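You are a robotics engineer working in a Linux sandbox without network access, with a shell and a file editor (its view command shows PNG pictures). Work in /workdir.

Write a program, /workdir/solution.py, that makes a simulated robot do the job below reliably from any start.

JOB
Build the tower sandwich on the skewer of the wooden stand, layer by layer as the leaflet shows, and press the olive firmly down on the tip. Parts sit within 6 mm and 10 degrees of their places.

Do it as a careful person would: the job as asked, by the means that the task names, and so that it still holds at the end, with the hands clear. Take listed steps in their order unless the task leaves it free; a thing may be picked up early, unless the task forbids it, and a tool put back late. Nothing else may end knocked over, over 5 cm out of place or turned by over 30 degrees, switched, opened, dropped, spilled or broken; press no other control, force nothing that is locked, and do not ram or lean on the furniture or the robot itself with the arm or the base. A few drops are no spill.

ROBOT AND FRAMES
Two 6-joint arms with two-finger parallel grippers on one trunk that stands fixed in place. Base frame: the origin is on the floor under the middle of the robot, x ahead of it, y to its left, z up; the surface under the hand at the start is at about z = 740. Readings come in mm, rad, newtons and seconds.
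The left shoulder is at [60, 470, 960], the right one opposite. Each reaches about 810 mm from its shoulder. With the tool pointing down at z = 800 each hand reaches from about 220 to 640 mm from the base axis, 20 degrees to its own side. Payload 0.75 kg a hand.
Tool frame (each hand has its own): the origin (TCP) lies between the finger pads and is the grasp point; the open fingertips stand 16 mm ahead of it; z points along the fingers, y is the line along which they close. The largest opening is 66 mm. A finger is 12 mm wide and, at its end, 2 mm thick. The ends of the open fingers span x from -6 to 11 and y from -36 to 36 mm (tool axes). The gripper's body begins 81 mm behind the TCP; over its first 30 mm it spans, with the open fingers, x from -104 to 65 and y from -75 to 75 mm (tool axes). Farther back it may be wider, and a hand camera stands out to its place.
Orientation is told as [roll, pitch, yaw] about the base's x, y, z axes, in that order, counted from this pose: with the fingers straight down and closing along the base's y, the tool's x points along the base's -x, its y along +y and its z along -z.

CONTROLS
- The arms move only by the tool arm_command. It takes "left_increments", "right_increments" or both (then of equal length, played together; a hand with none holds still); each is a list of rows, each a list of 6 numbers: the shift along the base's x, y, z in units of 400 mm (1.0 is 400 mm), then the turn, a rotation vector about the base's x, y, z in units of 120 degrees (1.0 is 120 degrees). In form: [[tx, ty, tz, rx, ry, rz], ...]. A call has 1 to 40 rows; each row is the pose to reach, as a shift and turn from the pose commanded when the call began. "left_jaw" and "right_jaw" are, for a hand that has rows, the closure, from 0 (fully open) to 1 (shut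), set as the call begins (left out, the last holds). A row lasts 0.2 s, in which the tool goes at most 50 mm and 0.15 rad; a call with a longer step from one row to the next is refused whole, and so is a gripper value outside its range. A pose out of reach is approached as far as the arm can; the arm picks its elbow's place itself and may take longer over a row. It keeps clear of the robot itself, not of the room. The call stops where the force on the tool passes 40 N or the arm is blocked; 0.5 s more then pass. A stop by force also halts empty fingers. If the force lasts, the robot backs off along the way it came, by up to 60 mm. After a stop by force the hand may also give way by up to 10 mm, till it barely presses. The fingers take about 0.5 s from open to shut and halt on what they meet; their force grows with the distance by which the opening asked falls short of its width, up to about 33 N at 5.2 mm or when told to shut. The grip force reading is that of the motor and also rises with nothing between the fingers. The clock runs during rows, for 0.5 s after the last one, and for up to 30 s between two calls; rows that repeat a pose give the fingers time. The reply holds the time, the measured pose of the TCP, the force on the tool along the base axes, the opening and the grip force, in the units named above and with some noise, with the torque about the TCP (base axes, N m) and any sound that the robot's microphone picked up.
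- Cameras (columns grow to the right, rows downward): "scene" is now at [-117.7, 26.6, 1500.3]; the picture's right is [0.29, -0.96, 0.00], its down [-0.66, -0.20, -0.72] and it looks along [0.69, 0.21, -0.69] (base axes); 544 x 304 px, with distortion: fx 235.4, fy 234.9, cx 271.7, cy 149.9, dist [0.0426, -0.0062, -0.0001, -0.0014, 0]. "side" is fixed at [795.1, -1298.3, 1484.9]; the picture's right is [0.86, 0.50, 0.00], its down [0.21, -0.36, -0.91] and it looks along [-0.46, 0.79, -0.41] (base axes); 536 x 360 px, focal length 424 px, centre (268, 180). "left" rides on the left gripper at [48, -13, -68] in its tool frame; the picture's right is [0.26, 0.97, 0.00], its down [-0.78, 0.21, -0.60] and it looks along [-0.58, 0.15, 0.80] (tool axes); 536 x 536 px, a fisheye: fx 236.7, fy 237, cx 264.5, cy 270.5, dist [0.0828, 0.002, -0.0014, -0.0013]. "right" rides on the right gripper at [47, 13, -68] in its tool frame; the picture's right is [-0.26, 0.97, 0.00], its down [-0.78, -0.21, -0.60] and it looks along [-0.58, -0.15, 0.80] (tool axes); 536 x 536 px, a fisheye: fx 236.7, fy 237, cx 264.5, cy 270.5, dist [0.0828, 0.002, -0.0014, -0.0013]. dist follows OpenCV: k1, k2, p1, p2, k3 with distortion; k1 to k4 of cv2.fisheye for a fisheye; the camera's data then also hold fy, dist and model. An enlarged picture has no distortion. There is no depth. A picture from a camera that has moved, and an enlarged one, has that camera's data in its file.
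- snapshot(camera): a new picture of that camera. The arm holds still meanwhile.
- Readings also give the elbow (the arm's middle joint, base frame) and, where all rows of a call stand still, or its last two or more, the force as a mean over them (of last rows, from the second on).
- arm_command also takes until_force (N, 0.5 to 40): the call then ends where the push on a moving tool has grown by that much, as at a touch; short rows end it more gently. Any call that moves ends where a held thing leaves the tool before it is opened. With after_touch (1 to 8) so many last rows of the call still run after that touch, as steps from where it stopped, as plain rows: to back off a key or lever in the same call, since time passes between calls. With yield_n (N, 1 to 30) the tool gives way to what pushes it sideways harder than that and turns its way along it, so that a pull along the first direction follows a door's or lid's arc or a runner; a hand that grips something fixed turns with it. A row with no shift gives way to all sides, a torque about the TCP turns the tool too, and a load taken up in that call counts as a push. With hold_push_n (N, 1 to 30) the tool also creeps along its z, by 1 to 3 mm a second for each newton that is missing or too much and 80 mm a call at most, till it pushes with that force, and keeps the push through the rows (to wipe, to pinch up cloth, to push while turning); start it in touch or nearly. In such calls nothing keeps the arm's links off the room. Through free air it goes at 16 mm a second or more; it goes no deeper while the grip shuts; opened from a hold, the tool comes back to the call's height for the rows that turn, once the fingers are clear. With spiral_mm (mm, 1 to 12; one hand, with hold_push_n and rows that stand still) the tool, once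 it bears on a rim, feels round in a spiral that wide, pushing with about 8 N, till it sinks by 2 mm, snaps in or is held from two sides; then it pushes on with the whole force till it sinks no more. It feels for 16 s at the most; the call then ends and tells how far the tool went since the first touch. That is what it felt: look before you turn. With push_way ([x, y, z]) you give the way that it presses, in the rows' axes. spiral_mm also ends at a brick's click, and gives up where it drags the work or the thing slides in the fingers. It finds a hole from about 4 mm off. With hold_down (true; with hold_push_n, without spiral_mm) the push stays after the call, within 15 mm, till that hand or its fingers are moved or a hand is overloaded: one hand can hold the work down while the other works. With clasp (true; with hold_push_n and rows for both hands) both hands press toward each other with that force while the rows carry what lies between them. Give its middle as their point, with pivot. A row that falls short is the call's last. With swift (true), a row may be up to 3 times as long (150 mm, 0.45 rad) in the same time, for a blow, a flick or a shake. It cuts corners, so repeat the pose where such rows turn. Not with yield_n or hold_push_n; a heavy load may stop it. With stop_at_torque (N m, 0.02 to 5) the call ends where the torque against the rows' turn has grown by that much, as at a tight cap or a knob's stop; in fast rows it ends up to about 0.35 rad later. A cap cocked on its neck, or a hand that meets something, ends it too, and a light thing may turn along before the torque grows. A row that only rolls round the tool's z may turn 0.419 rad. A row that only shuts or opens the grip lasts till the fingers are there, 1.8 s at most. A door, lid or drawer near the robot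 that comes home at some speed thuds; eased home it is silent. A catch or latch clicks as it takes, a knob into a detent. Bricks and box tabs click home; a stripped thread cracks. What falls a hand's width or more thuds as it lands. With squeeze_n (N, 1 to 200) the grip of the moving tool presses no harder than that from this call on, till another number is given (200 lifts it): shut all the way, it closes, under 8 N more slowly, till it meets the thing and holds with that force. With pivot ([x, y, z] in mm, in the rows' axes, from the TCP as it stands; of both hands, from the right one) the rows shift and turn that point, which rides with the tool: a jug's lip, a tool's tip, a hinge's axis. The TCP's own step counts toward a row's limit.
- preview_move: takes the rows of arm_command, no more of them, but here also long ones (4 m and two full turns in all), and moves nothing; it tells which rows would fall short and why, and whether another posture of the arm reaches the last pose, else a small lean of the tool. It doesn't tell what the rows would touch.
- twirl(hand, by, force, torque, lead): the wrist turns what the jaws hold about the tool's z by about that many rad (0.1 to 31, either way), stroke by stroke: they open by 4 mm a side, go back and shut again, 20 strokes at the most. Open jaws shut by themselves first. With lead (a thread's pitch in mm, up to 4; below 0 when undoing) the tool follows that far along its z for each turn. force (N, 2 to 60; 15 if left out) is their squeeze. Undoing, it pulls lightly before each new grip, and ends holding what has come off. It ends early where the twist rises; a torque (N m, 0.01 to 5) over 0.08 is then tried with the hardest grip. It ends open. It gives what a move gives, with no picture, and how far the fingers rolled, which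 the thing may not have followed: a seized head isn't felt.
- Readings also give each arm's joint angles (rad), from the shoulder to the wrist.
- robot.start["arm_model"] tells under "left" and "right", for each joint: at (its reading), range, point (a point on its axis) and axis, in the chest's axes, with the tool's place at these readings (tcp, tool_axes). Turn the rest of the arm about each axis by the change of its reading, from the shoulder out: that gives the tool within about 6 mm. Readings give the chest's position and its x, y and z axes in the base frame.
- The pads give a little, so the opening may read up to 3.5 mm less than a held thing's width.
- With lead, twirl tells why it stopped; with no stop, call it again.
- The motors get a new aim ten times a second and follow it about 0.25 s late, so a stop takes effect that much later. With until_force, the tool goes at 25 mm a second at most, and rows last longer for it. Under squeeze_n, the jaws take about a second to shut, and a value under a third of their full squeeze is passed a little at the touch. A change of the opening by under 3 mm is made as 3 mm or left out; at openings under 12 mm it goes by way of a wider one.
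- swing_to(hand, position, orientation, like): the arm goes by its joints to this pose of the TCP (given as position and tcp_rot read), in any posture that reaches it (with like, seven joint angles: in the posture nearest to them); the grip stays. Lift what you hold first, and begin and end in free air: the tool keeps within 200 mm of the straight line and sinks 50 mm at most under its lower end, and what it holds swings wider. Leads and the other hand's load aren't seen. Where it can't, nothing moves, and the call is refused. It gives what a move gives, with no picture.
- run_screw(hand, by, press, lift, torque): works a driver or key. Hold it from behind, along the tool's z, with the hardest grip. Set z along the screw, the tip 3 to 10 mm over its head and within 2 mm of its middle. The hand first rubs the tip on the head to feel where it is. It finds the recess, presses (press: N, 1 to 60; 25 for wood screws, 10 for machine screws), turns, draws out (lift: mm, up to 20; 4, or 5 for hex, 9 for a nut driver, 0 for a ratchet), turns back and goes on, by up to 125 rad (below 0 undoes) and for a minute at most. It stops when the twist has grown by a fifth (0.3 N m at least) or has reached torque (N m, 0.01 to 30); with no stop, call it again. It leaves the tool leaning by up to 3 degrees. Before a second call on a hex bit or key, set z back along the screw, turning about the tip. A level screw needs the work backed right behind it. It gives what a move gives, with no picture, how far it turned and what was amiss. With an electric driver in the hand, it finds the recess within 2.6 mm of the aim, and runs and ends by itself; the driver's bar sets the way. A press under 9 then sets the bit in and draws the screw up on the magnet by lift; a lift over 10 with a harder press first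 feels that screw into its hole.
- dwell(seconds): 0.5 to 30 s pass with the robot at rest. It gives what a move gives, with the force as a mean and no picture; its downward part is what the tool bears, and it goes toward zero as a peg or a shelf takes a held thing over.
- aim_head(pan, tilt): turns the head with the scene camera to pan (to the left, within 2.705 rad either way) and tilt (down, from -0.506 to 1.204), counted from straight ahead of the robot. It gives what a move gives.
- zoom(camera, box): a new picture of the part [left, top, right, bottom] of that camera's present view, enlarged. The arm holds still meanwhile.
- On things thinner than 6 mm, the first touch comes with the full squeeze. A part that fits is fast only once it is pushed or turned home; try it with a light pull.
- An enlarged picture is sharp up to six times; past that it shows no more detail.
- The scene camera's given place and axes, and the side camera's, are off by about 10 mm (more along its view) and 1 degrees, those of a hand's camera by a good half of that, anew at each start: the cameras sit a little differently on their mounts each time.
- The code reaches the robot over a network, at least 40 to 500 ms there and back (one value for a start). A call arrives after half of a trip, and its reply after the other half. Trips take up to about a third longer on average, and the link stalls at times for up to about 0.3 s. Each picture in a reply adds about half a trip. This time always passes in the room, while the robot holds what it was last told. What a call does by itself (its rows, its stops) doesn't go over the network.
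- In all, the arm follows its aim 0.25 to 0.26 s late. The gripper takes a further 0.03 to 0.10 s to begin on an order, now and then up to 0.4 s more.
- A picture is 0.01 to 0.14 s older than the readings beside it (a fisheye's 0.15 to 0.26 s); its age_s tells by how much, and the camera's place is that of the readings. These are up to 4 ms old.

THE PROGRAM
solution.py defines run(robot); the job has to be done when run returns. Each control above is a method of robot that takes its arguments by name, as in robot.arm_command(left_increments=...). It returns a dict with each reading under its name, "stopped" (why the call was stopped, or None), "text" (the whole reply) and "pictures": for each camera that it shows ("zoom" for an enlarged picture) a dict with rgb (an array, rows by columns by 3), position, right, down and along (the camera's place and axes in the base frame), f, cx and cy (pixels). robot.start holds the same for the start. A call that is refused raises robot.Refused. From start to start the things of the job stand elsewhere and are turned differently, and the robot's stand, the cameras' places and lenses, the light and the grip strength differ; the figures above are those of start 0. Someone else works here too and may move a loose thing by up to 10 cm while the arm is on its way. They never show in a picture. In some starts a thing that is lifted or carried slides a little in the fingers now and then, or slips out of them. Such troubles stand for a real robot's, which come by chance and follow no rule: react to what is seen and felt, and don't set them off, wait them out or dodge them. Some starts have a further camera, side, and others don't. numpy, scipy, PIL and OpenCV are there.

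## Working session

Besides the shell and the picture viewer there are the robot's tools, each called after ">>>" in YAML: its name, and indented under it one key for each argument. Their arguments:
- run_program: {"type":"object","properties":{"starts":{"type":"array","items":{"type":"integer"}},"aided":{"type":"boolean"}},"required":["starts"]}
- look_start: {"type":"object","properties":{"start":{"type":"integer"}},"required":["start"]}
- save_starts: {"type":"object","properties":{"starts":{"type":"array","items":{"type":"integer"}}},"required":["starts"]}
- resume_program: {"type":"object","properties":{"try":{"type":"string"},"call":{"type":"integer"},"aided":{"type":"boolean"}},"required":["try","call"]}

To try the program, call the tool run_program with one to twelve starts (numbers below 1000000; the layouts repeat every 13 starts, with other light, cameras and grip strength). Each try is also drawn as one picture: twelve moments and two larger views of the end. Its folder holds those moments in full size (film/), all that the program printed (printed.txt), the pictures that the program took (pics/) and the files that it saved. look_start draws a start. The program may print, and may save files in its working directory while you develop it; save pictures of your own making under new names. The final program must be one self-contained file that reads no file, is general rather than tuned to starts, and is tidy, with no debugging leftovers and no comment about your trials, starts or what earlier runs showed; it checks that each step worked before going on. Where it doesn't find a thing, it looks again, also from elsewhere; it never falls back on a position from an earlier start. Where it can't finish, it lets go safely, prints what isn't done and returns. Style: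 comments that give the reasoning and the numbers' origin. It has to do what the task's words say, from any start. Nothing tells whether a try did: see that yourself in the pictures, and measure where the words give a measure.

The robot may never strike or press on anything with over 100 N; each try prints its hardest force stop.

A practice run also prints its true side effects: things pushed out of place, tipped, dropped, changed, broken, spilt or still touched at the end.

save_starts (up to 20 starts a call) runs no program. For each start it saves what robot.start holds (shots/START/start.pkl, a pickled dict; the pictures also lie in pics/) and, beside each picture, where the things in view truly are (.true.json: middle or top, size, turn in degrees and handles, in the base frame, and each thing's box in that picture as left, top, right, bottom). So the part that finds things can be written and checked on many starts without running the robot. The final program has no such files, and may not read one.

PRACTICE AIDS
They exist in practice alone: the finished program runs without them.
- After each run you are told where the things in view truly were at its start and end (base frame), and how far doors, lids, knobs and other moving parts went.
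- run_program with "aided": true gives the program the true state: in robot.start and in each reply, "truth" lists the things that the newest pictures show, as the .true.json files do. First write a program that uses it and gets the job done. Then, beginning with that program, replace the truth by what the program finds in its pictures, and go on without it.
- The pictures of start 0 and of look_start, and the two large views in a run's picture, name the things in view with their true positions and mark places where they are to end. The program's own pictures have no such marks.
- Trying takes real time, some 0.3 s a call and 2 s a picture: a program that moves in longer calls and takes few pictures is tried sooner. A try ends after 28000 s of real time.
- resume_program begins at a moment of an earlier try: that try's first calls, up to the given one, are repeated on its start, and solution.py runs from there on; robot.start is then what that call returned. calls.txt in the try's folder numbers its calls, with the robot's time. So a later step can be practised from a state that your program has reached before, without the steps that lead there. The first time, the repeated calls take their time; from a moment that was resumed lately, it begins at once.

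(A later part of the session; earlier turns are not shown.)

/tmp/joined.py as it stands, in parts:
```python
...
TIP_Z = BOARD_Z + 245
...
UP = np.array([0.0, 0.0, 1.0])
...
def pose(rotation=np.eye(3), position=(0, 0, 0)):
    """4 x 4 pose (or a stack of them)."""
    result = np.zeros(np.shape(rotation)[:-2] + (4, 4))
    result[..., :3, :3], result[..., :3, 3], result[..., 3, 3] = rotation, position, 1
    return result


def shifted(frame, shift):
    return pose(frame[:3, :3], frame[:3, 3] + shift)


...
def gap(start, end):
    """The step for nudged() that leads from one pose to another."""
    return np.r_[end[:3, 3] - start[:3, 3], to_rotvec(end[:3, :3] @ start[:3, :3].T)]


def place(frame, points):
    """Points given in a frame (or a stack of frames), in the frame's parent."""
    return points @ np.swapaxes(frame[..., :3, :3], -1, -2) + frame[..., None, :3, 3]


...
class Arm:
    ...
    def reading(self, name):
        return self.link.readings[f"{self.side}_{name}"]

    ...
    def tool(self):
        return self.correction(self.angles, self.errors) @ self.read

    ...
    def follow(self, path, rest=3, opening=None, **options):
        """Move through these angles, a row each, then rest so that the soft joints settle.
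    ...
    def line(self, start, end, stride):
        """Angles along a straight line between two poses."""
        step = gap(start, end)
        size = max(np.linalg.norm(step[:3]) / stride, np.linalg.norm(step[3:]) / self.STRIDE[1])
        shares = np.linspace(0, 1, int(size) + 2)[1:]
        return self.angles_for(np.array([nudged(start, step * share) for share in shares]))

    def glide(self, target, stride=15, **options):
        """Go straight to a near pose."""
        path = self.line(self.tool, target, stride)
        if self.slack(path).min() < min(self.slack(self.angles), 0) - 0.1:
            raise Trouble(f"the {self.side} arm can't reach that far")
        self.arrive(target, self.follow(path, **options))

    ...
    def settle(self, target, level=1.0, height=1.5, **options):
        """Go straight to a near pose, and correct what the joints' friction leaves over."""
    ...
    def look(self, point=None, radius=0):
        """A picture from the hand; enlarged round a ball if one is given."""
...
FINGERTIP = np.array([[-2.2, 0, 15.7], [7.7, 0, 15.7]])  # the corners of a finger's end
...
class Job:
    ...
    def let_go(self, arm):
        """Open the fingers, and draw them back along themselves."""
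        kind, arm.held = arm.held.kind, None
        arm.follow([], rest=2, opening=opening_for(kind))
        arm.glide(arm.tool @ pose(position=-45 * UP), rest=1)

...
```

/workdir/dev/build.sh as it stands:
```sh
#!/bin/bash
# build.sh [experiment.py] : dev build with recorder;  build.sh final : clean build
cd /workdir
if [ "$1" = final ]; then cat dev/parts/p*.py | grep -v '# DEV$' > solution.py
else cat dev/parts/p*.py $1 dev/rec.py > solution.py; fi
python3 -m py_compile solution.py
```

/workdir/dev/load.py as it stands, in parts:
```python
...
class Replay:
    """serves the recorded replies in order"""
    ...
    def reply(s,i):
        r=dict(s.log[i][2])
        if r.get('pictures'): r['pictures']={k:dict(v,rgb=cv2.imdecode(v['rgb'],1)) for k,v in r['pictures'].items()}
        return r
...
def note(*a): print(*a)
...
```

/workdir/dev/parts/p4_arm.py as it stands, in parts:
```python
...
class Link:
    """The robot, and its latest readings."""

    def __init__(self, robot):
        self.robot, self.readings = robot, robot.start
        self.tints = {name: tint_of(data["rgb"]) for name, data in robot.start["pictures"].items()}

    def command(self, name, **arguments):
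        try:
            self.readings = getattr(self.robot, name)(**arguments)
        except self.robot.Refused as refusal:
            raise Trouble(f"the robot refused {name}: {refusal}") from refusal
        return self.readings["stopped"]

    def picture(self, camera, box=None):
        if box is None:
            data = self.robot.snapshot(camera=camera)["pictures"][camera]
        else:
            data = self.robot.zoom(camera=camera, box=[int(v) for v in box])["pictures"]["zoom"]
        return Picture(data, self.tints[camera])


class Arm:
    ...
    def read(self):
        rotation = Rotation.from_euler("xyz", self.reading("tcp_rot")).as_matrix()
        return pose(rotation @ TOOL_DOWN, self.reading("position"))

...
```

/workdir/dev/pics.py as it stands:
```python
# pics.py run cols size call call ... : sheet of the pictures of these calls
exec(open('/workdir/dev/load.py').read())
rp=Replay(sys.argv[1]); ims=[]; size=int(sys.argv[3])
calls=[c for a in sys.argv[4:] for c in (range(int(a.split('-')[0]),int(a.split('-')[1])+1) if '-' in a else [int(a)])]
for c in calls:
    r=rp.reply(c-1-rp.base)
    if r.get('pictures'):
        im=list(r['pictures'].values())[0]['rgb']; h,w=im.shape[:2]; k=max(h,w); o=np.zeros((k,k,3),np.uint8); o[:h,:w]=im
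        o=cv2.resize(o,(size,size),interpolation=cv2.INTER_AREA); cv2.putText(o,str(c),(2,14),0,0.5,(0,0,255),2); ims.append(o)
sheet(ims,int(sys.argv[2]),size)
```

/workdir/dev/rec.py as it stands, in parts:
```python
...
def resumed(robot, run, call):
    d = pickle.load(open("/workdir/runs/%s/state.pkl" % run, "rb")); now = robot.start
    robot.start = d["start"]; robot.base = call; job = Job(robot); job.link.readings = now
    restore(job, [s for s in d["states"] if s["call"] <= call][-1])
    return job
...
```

View /workdir/dev/out/m.png

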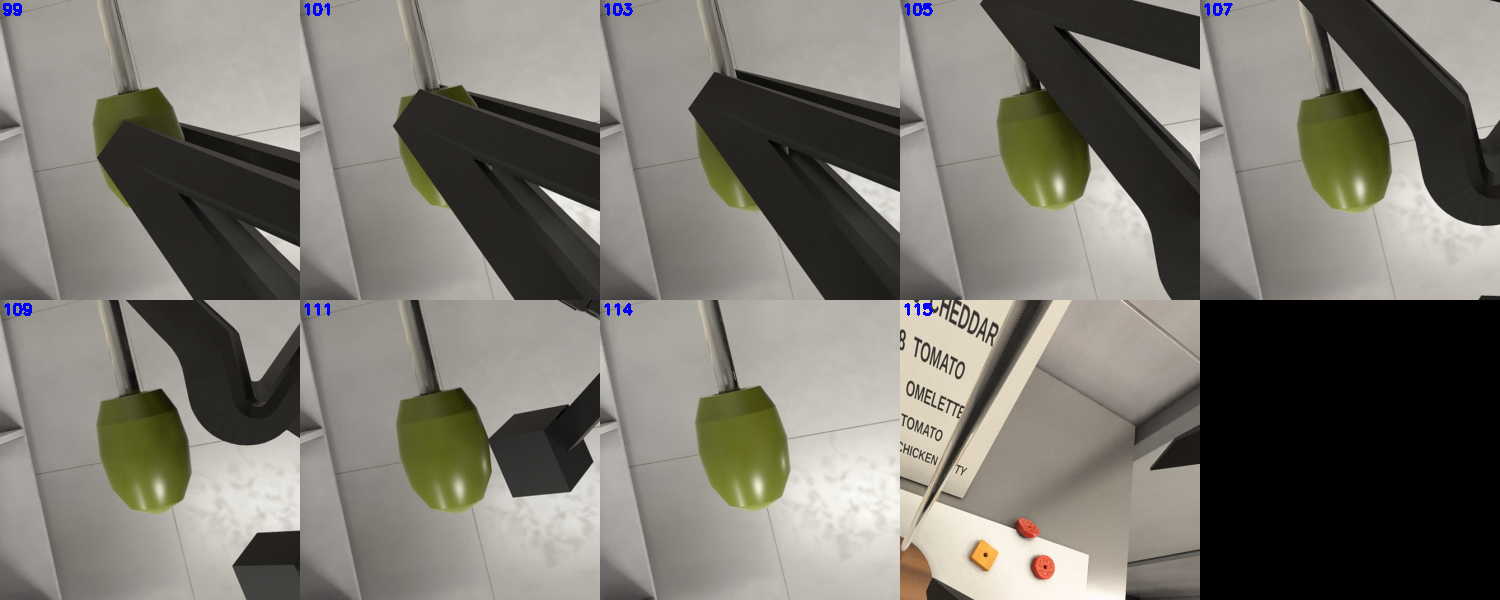

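View /workdir/runs/002_start0/pics/002_zoom.png

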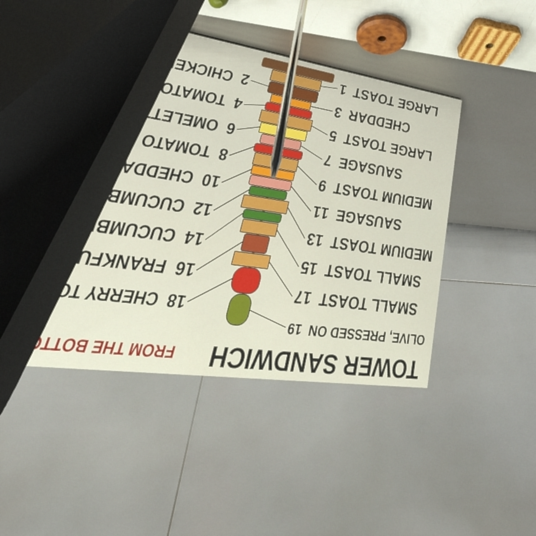

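```bash
cd /workdir; cat > dev/e11.py <<'EOF'

def run(robot):
    job=resumed(robot,'013_start3',97); T=job.table; arm,other=job.arms; tip=np.r_[T.stand,TIP_Z]
    grip=arm.tool.copy(); mid=(arm.tool@arm.held.frame)[:3,3]
    other.look(tip,30)
    job.let_go(arm); other.look(tip,30); arm.look(tip,30)
    rot=grip[:3,:3]
    def corner_at(z): return pose(rot,np.r_[mid[:2],z]-rot@FINGERTIP[0])
    arm.glide(corner_at(TIP_Z+40),opening=0,squeeze_n=200)
    arm.settle(corner_at(TIP_Z+20),stride=5)
    other.look(tip,30)
    for i in range(9):
        arm.follow(arm.line(arm.tool,shifted(arm.tool,-3*UP),3),rest=4)
        note(i,place(arm.tool,FINGERTIP)[0]-tip,arm.reading('force'),arm.reading('mean force'))
        other.look(tip,30)
        if arm.reading('mean force')[2]>30: break
    note(job.link.readings['text'])
    arm.follow(arm.line(arm.tool,shifted(arm.tool,45*UP),5),rest=4)
    other.look(tip,30)
    arm.glide(grip@pose(position=-45*UP),opening=34); arm.settle(shifted(grip,0*UP),stride=5)
    arm.follow([],rest=5,opening=0,squeeze_n=3); other.look(tip,30)
    for i in range(4):
        arm.follow(arm.line(arm.tool,shifted(arm.tool,3*UP),3),rest=4)
        note('pull',i,gap(grip,arm.tool)[:3],arm.reading('mean force'),arm.reading('width'))
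        other.look(tip,30)
EOF
dev/build.sh dev/e11.py
```

```text
(no output)
```

>>> resume_program:
  try: "013_start3"
  call: 97

```text
start 3: the program ran to its end; ended at 238 s after 43 calls; force stops 0; side effects: tower olive is still touched; picture: runs/015_start3/film.png
truly, at the start (base frame, mm): wooden skewer stand middle [450.0, 90.0, 874.0], turned -90.0 degrees; large toast square middle [577.0, 337.0, 758.0], turned 77.0 degrees; chicken patty middle [538.0, 217.0, 758.0], turned 110.0 degrees; cheddar square middle [417.0, -122.0, 756.0], turned 20.0 degrees; tomato round middle [627.0, -171.0, 754.0], turned 88.0 degrees; large toast square middle [507.0, 513.0, 758.0], turned -66.0 degrees; omelette square middle [392.0, 294.0, 757.0], turned 59.0 degrees; sausage round middle [454.0, -263.0, 757.0], turned -123.0 degrees; tomato round middle [554.0, -218.0, 756.0], turned 115.0 degrees; medium toast square middle [306.0, 376.0, 758.0], turned -171.0 degrees; cheddar square middle [542.0, -80.0, 756.0], turned 158.0 degrees; sausage round middle [322.0, -225.0, 757.0], turned 102.0 degrees; cucumber round middle [374.0, -305.0, 756.0], turned 81.0 degrees; medium toast square middle [475.0, 351.0, 758.0], turned -28.0 degrees; cucumber round middle [387.0, -240.0, 756.0], turned -82.0 degrees; small toast square middle [336.0, 115.0, 758.0], turned 12.0 degrees
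truly, at the end (base frame, mm): wooden skewer stand middle [450.0, 90.0, 874.0], turned -90.0 degrees; large toast square middle [577.0, 337.0, 758.0], turned 77.0 degrees; chicken patty middle [538.0, 217.0, 758.0], turned 110.0 degrees; cheddar square middle [417.0, -122.0, 756.0], turned 20.0 degrees; tomato round middle [627.0, -171.0, 754.0], turned 88.0 degrees; large toast square middle [507.0, 513.0, 758.0], turned -66.0 degrees; omelette square middle [392.0, 294.0, 757.0], turned 59.0 degrees; sausage round middle [454.0, -263.0, 757.0], turned -123.0 degrees; tomato round middle [554.0, -218.0, 756.0], turned 115.0 degrees; medium toast square middle [306.0, 376.0, 758.0], turned -171.0 degrees; cheddar square middle [542.0, -80.0, 756.0], turned 158.0 degrees; sausage round middle [322.0, -225.0, 757.0], turned 102.0 degrees; cucumber round middle [374.0, -305.0, 756.0], turned 81.0 degrees; medium toast square middle [475.0, 351.0, 758.0], turned -28.0 degrees; cucumber round middle [387.0, -240.0, 756.0], turned -82.0 degrees; small toast square middle [336.0, 115.0, 758.0], turned 12.0 degrees
real 45 s {'zoom': 15, 'arm_command': 28} cpu 2
```

```bash
cd /workdir; cat runs/015_start3/log.txt; python3 dev/pics.py 015_start3 6 250 98-140
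```

```text
 108 0 [ 1.36  0.33 14.76] [1.4, -2.8, 5.8] [1.92, -3.27, 5.52]
 110 1 [ 2.63  0.01 14.4 ] [1.4, -3.6, 7.7] [1.99, -3.37, 7.83]
 112 2 [ 3.13 -0.29 14.27] [3.4, -4.9, 10.3] [3.27, -5.64, 10.67]
 114 3 [ 3.47 -0.86 13.5 ] [2.4, -2.5, 9.2] [2.7, -4.67, 10.51]
 116 4 [ 4.93 -0.15 11.54] [2.2, -2.0, 8.5] [3.38, -3.11, 9.5]
 118 5 [ 5.7  -0.5  11.08] [5.9, -6.6, 11.2] [5.35, -5.8, 11.28]
 120 6 [ 6.67 -0.54 10.33] [4.8, -5.6, 12.7] [5.72, -6.01, 12.94]
 122 7 [ 7.75 -1.29 10.18] [7.0, -8.9, 16.5] [7.54, -9.45, 17.26]
 124   [heard: snap]
 124 8 [ 8.   -1.03  9.21] [4.2, -6.7, 17.7] [5.76, -6.52, 17.08]
 125 clock: 214.8
left_position: [446.8, 88.4, 1020.5]
left_tcp_rot: [0.033, 0.747, -3.136]
left_force: [4.2, -6.7, 17.7]
left_mean force: [5.76, -6.52, 17.08]
left_moment: [0.22, 0.16, 0.24]
left_width: 0.0
left_gripper_force: 19.4
left_joint angles: [0.983, 0.344, 0.0, 1.414, -0.705, 1.012, -1.897]
left_elbow: [147.0, 338.9, 1221.9]
right_position: [443.3, 8.1, 961.1]
right_tcp_rot: [-0.019, -0.751, 1.45]
right_force: [-0.9, -1.7, 0.3]
right_mean force: [-1.75, -1.71, 0.58]
right_moment: [-0.03, -0.01, -0.04]
right_width: 66.0
right_gripper_force: 0.0
right_joint angles: [0.757, 0.559, 0.0, 1.267, 0.632, 0.791, -1.019]
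right_elbow: [212.2, -325.7, 1182.8]
left joints allow a turn about the tool's z of: [1.047, -4.887]
chest position: [-0.3, 0.0, 960.1]
chest axes: [[1.0, 0.0, 0.0002], [0.0, 1.0, 0.0], [-0.0002, 0.0, 1.0]]
head pan, tilt: [0.0, 0.892]
heard: snap
 133 pull 0 [0.79 0.5  1.18] [-4.84, 8.49, -8.23] 18.2
 135 pull 1 [0.68 0.5  2.39] [0.11, -0.81, -6.94] 18.2
 137 pull 2 [0.58 0.3  3.58] [-0.73, 2.28, -9.69] 18.0
 139 pull 3 [0.88 0.4  6.77] [-1.86, 2.82, -9.32] 17.8
```

View /workdir/dev/out/m.png

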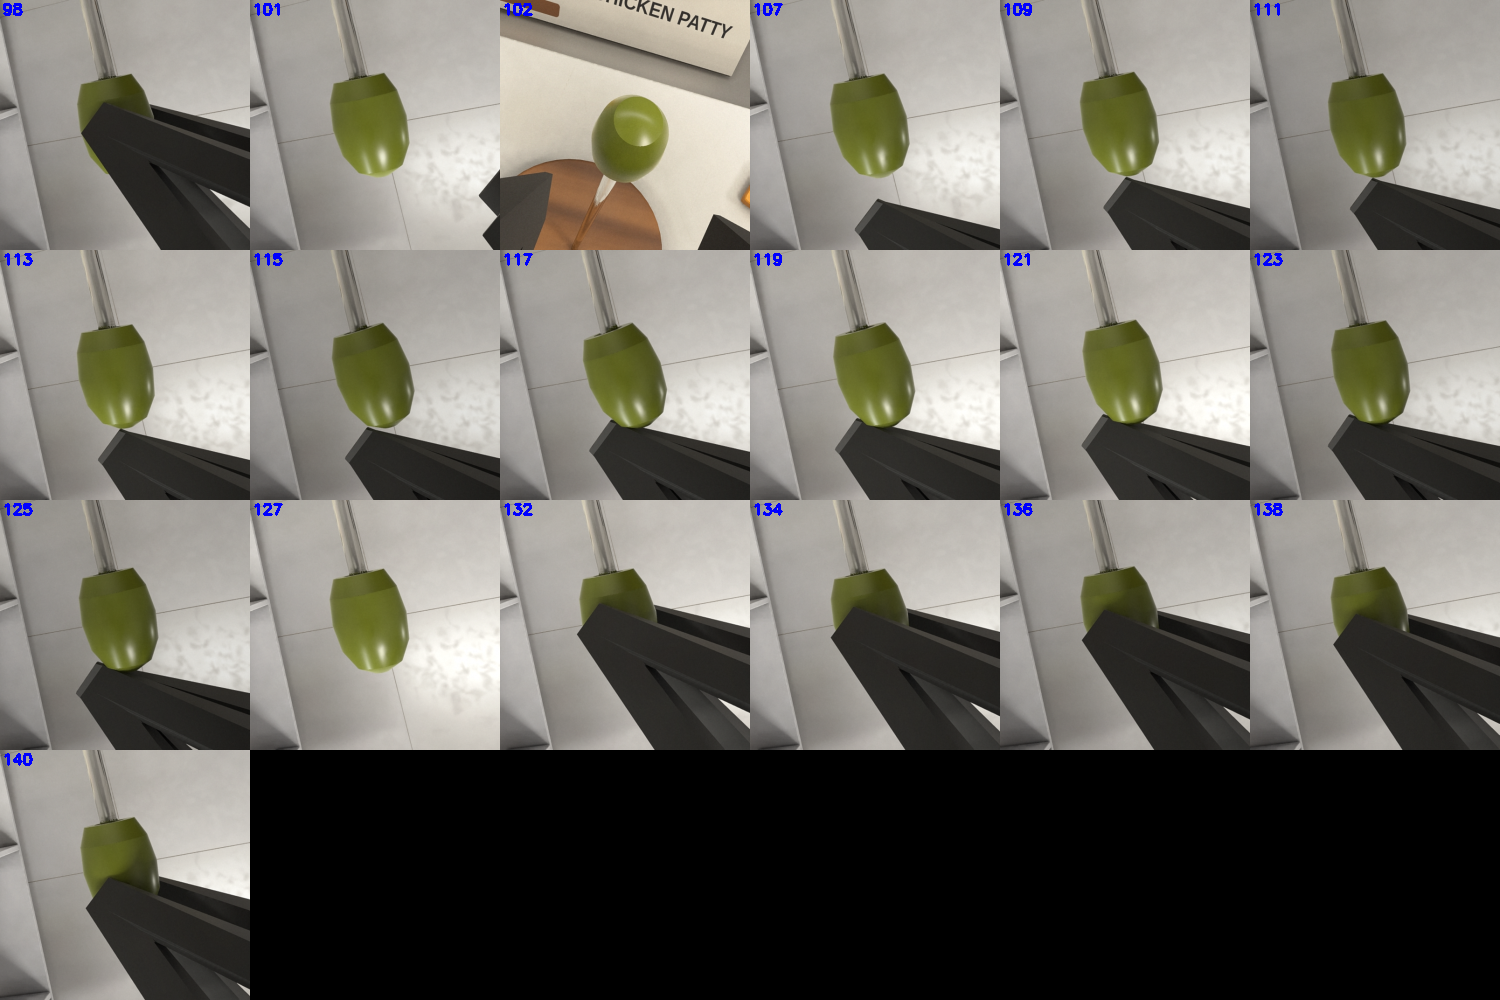

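```bash
cd /workdir
python3 - <<'EOF'
import re
p='/workdir/dev/parts/p4_arm.py'; s=open(p).read()
s=s.replace('''    """The robot, and its latest readings."""

    def __init__(self, robot):
        self.robot, self.readings = robot, robot.start
''','''    """The robot, its latest readings, and the sounds that it has heard."""

    def __init__(self, robot):
        self.robot, self.readings, self.sounds = robot, robot.start, ""
''')
s=s.replace('''        return self.readings["stopped"]
''','''        self.sounds += str(self.readings.get("heard", ""))
        return self.readings["stopped"]
''')
open(p,'w').write(s)
EOF
python3 - <<'EOF'
exec(open('/workdir/dev/load.py').read())
rp=Replay('015_start3'); r=rp.reply(124-1-rp.base); print({k:v for k,v in r.items() if k not in('text',)}.keys(), r['heard'])
EOF
```

```text
dict_keys(['stopped', 'clock', 'left_position', 'left_tcp_rot', 'left_force', 'left_mean force', 'left_moment', 'left_width', 'left_gripper_force', 'left_joint angles', 'left_elbow', 'right_position', 'right_tcp_rot', 'right_force', 'right_mean force', 'right_moment', 'right_width', 'right_gripper_force', 'right_joint angles', 'right_elbow', "left joints allow a turn about the tool's z of", 'chest position', 'chest axes', 'head pan, tilt', 'heard', 'pictures']) snap
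```

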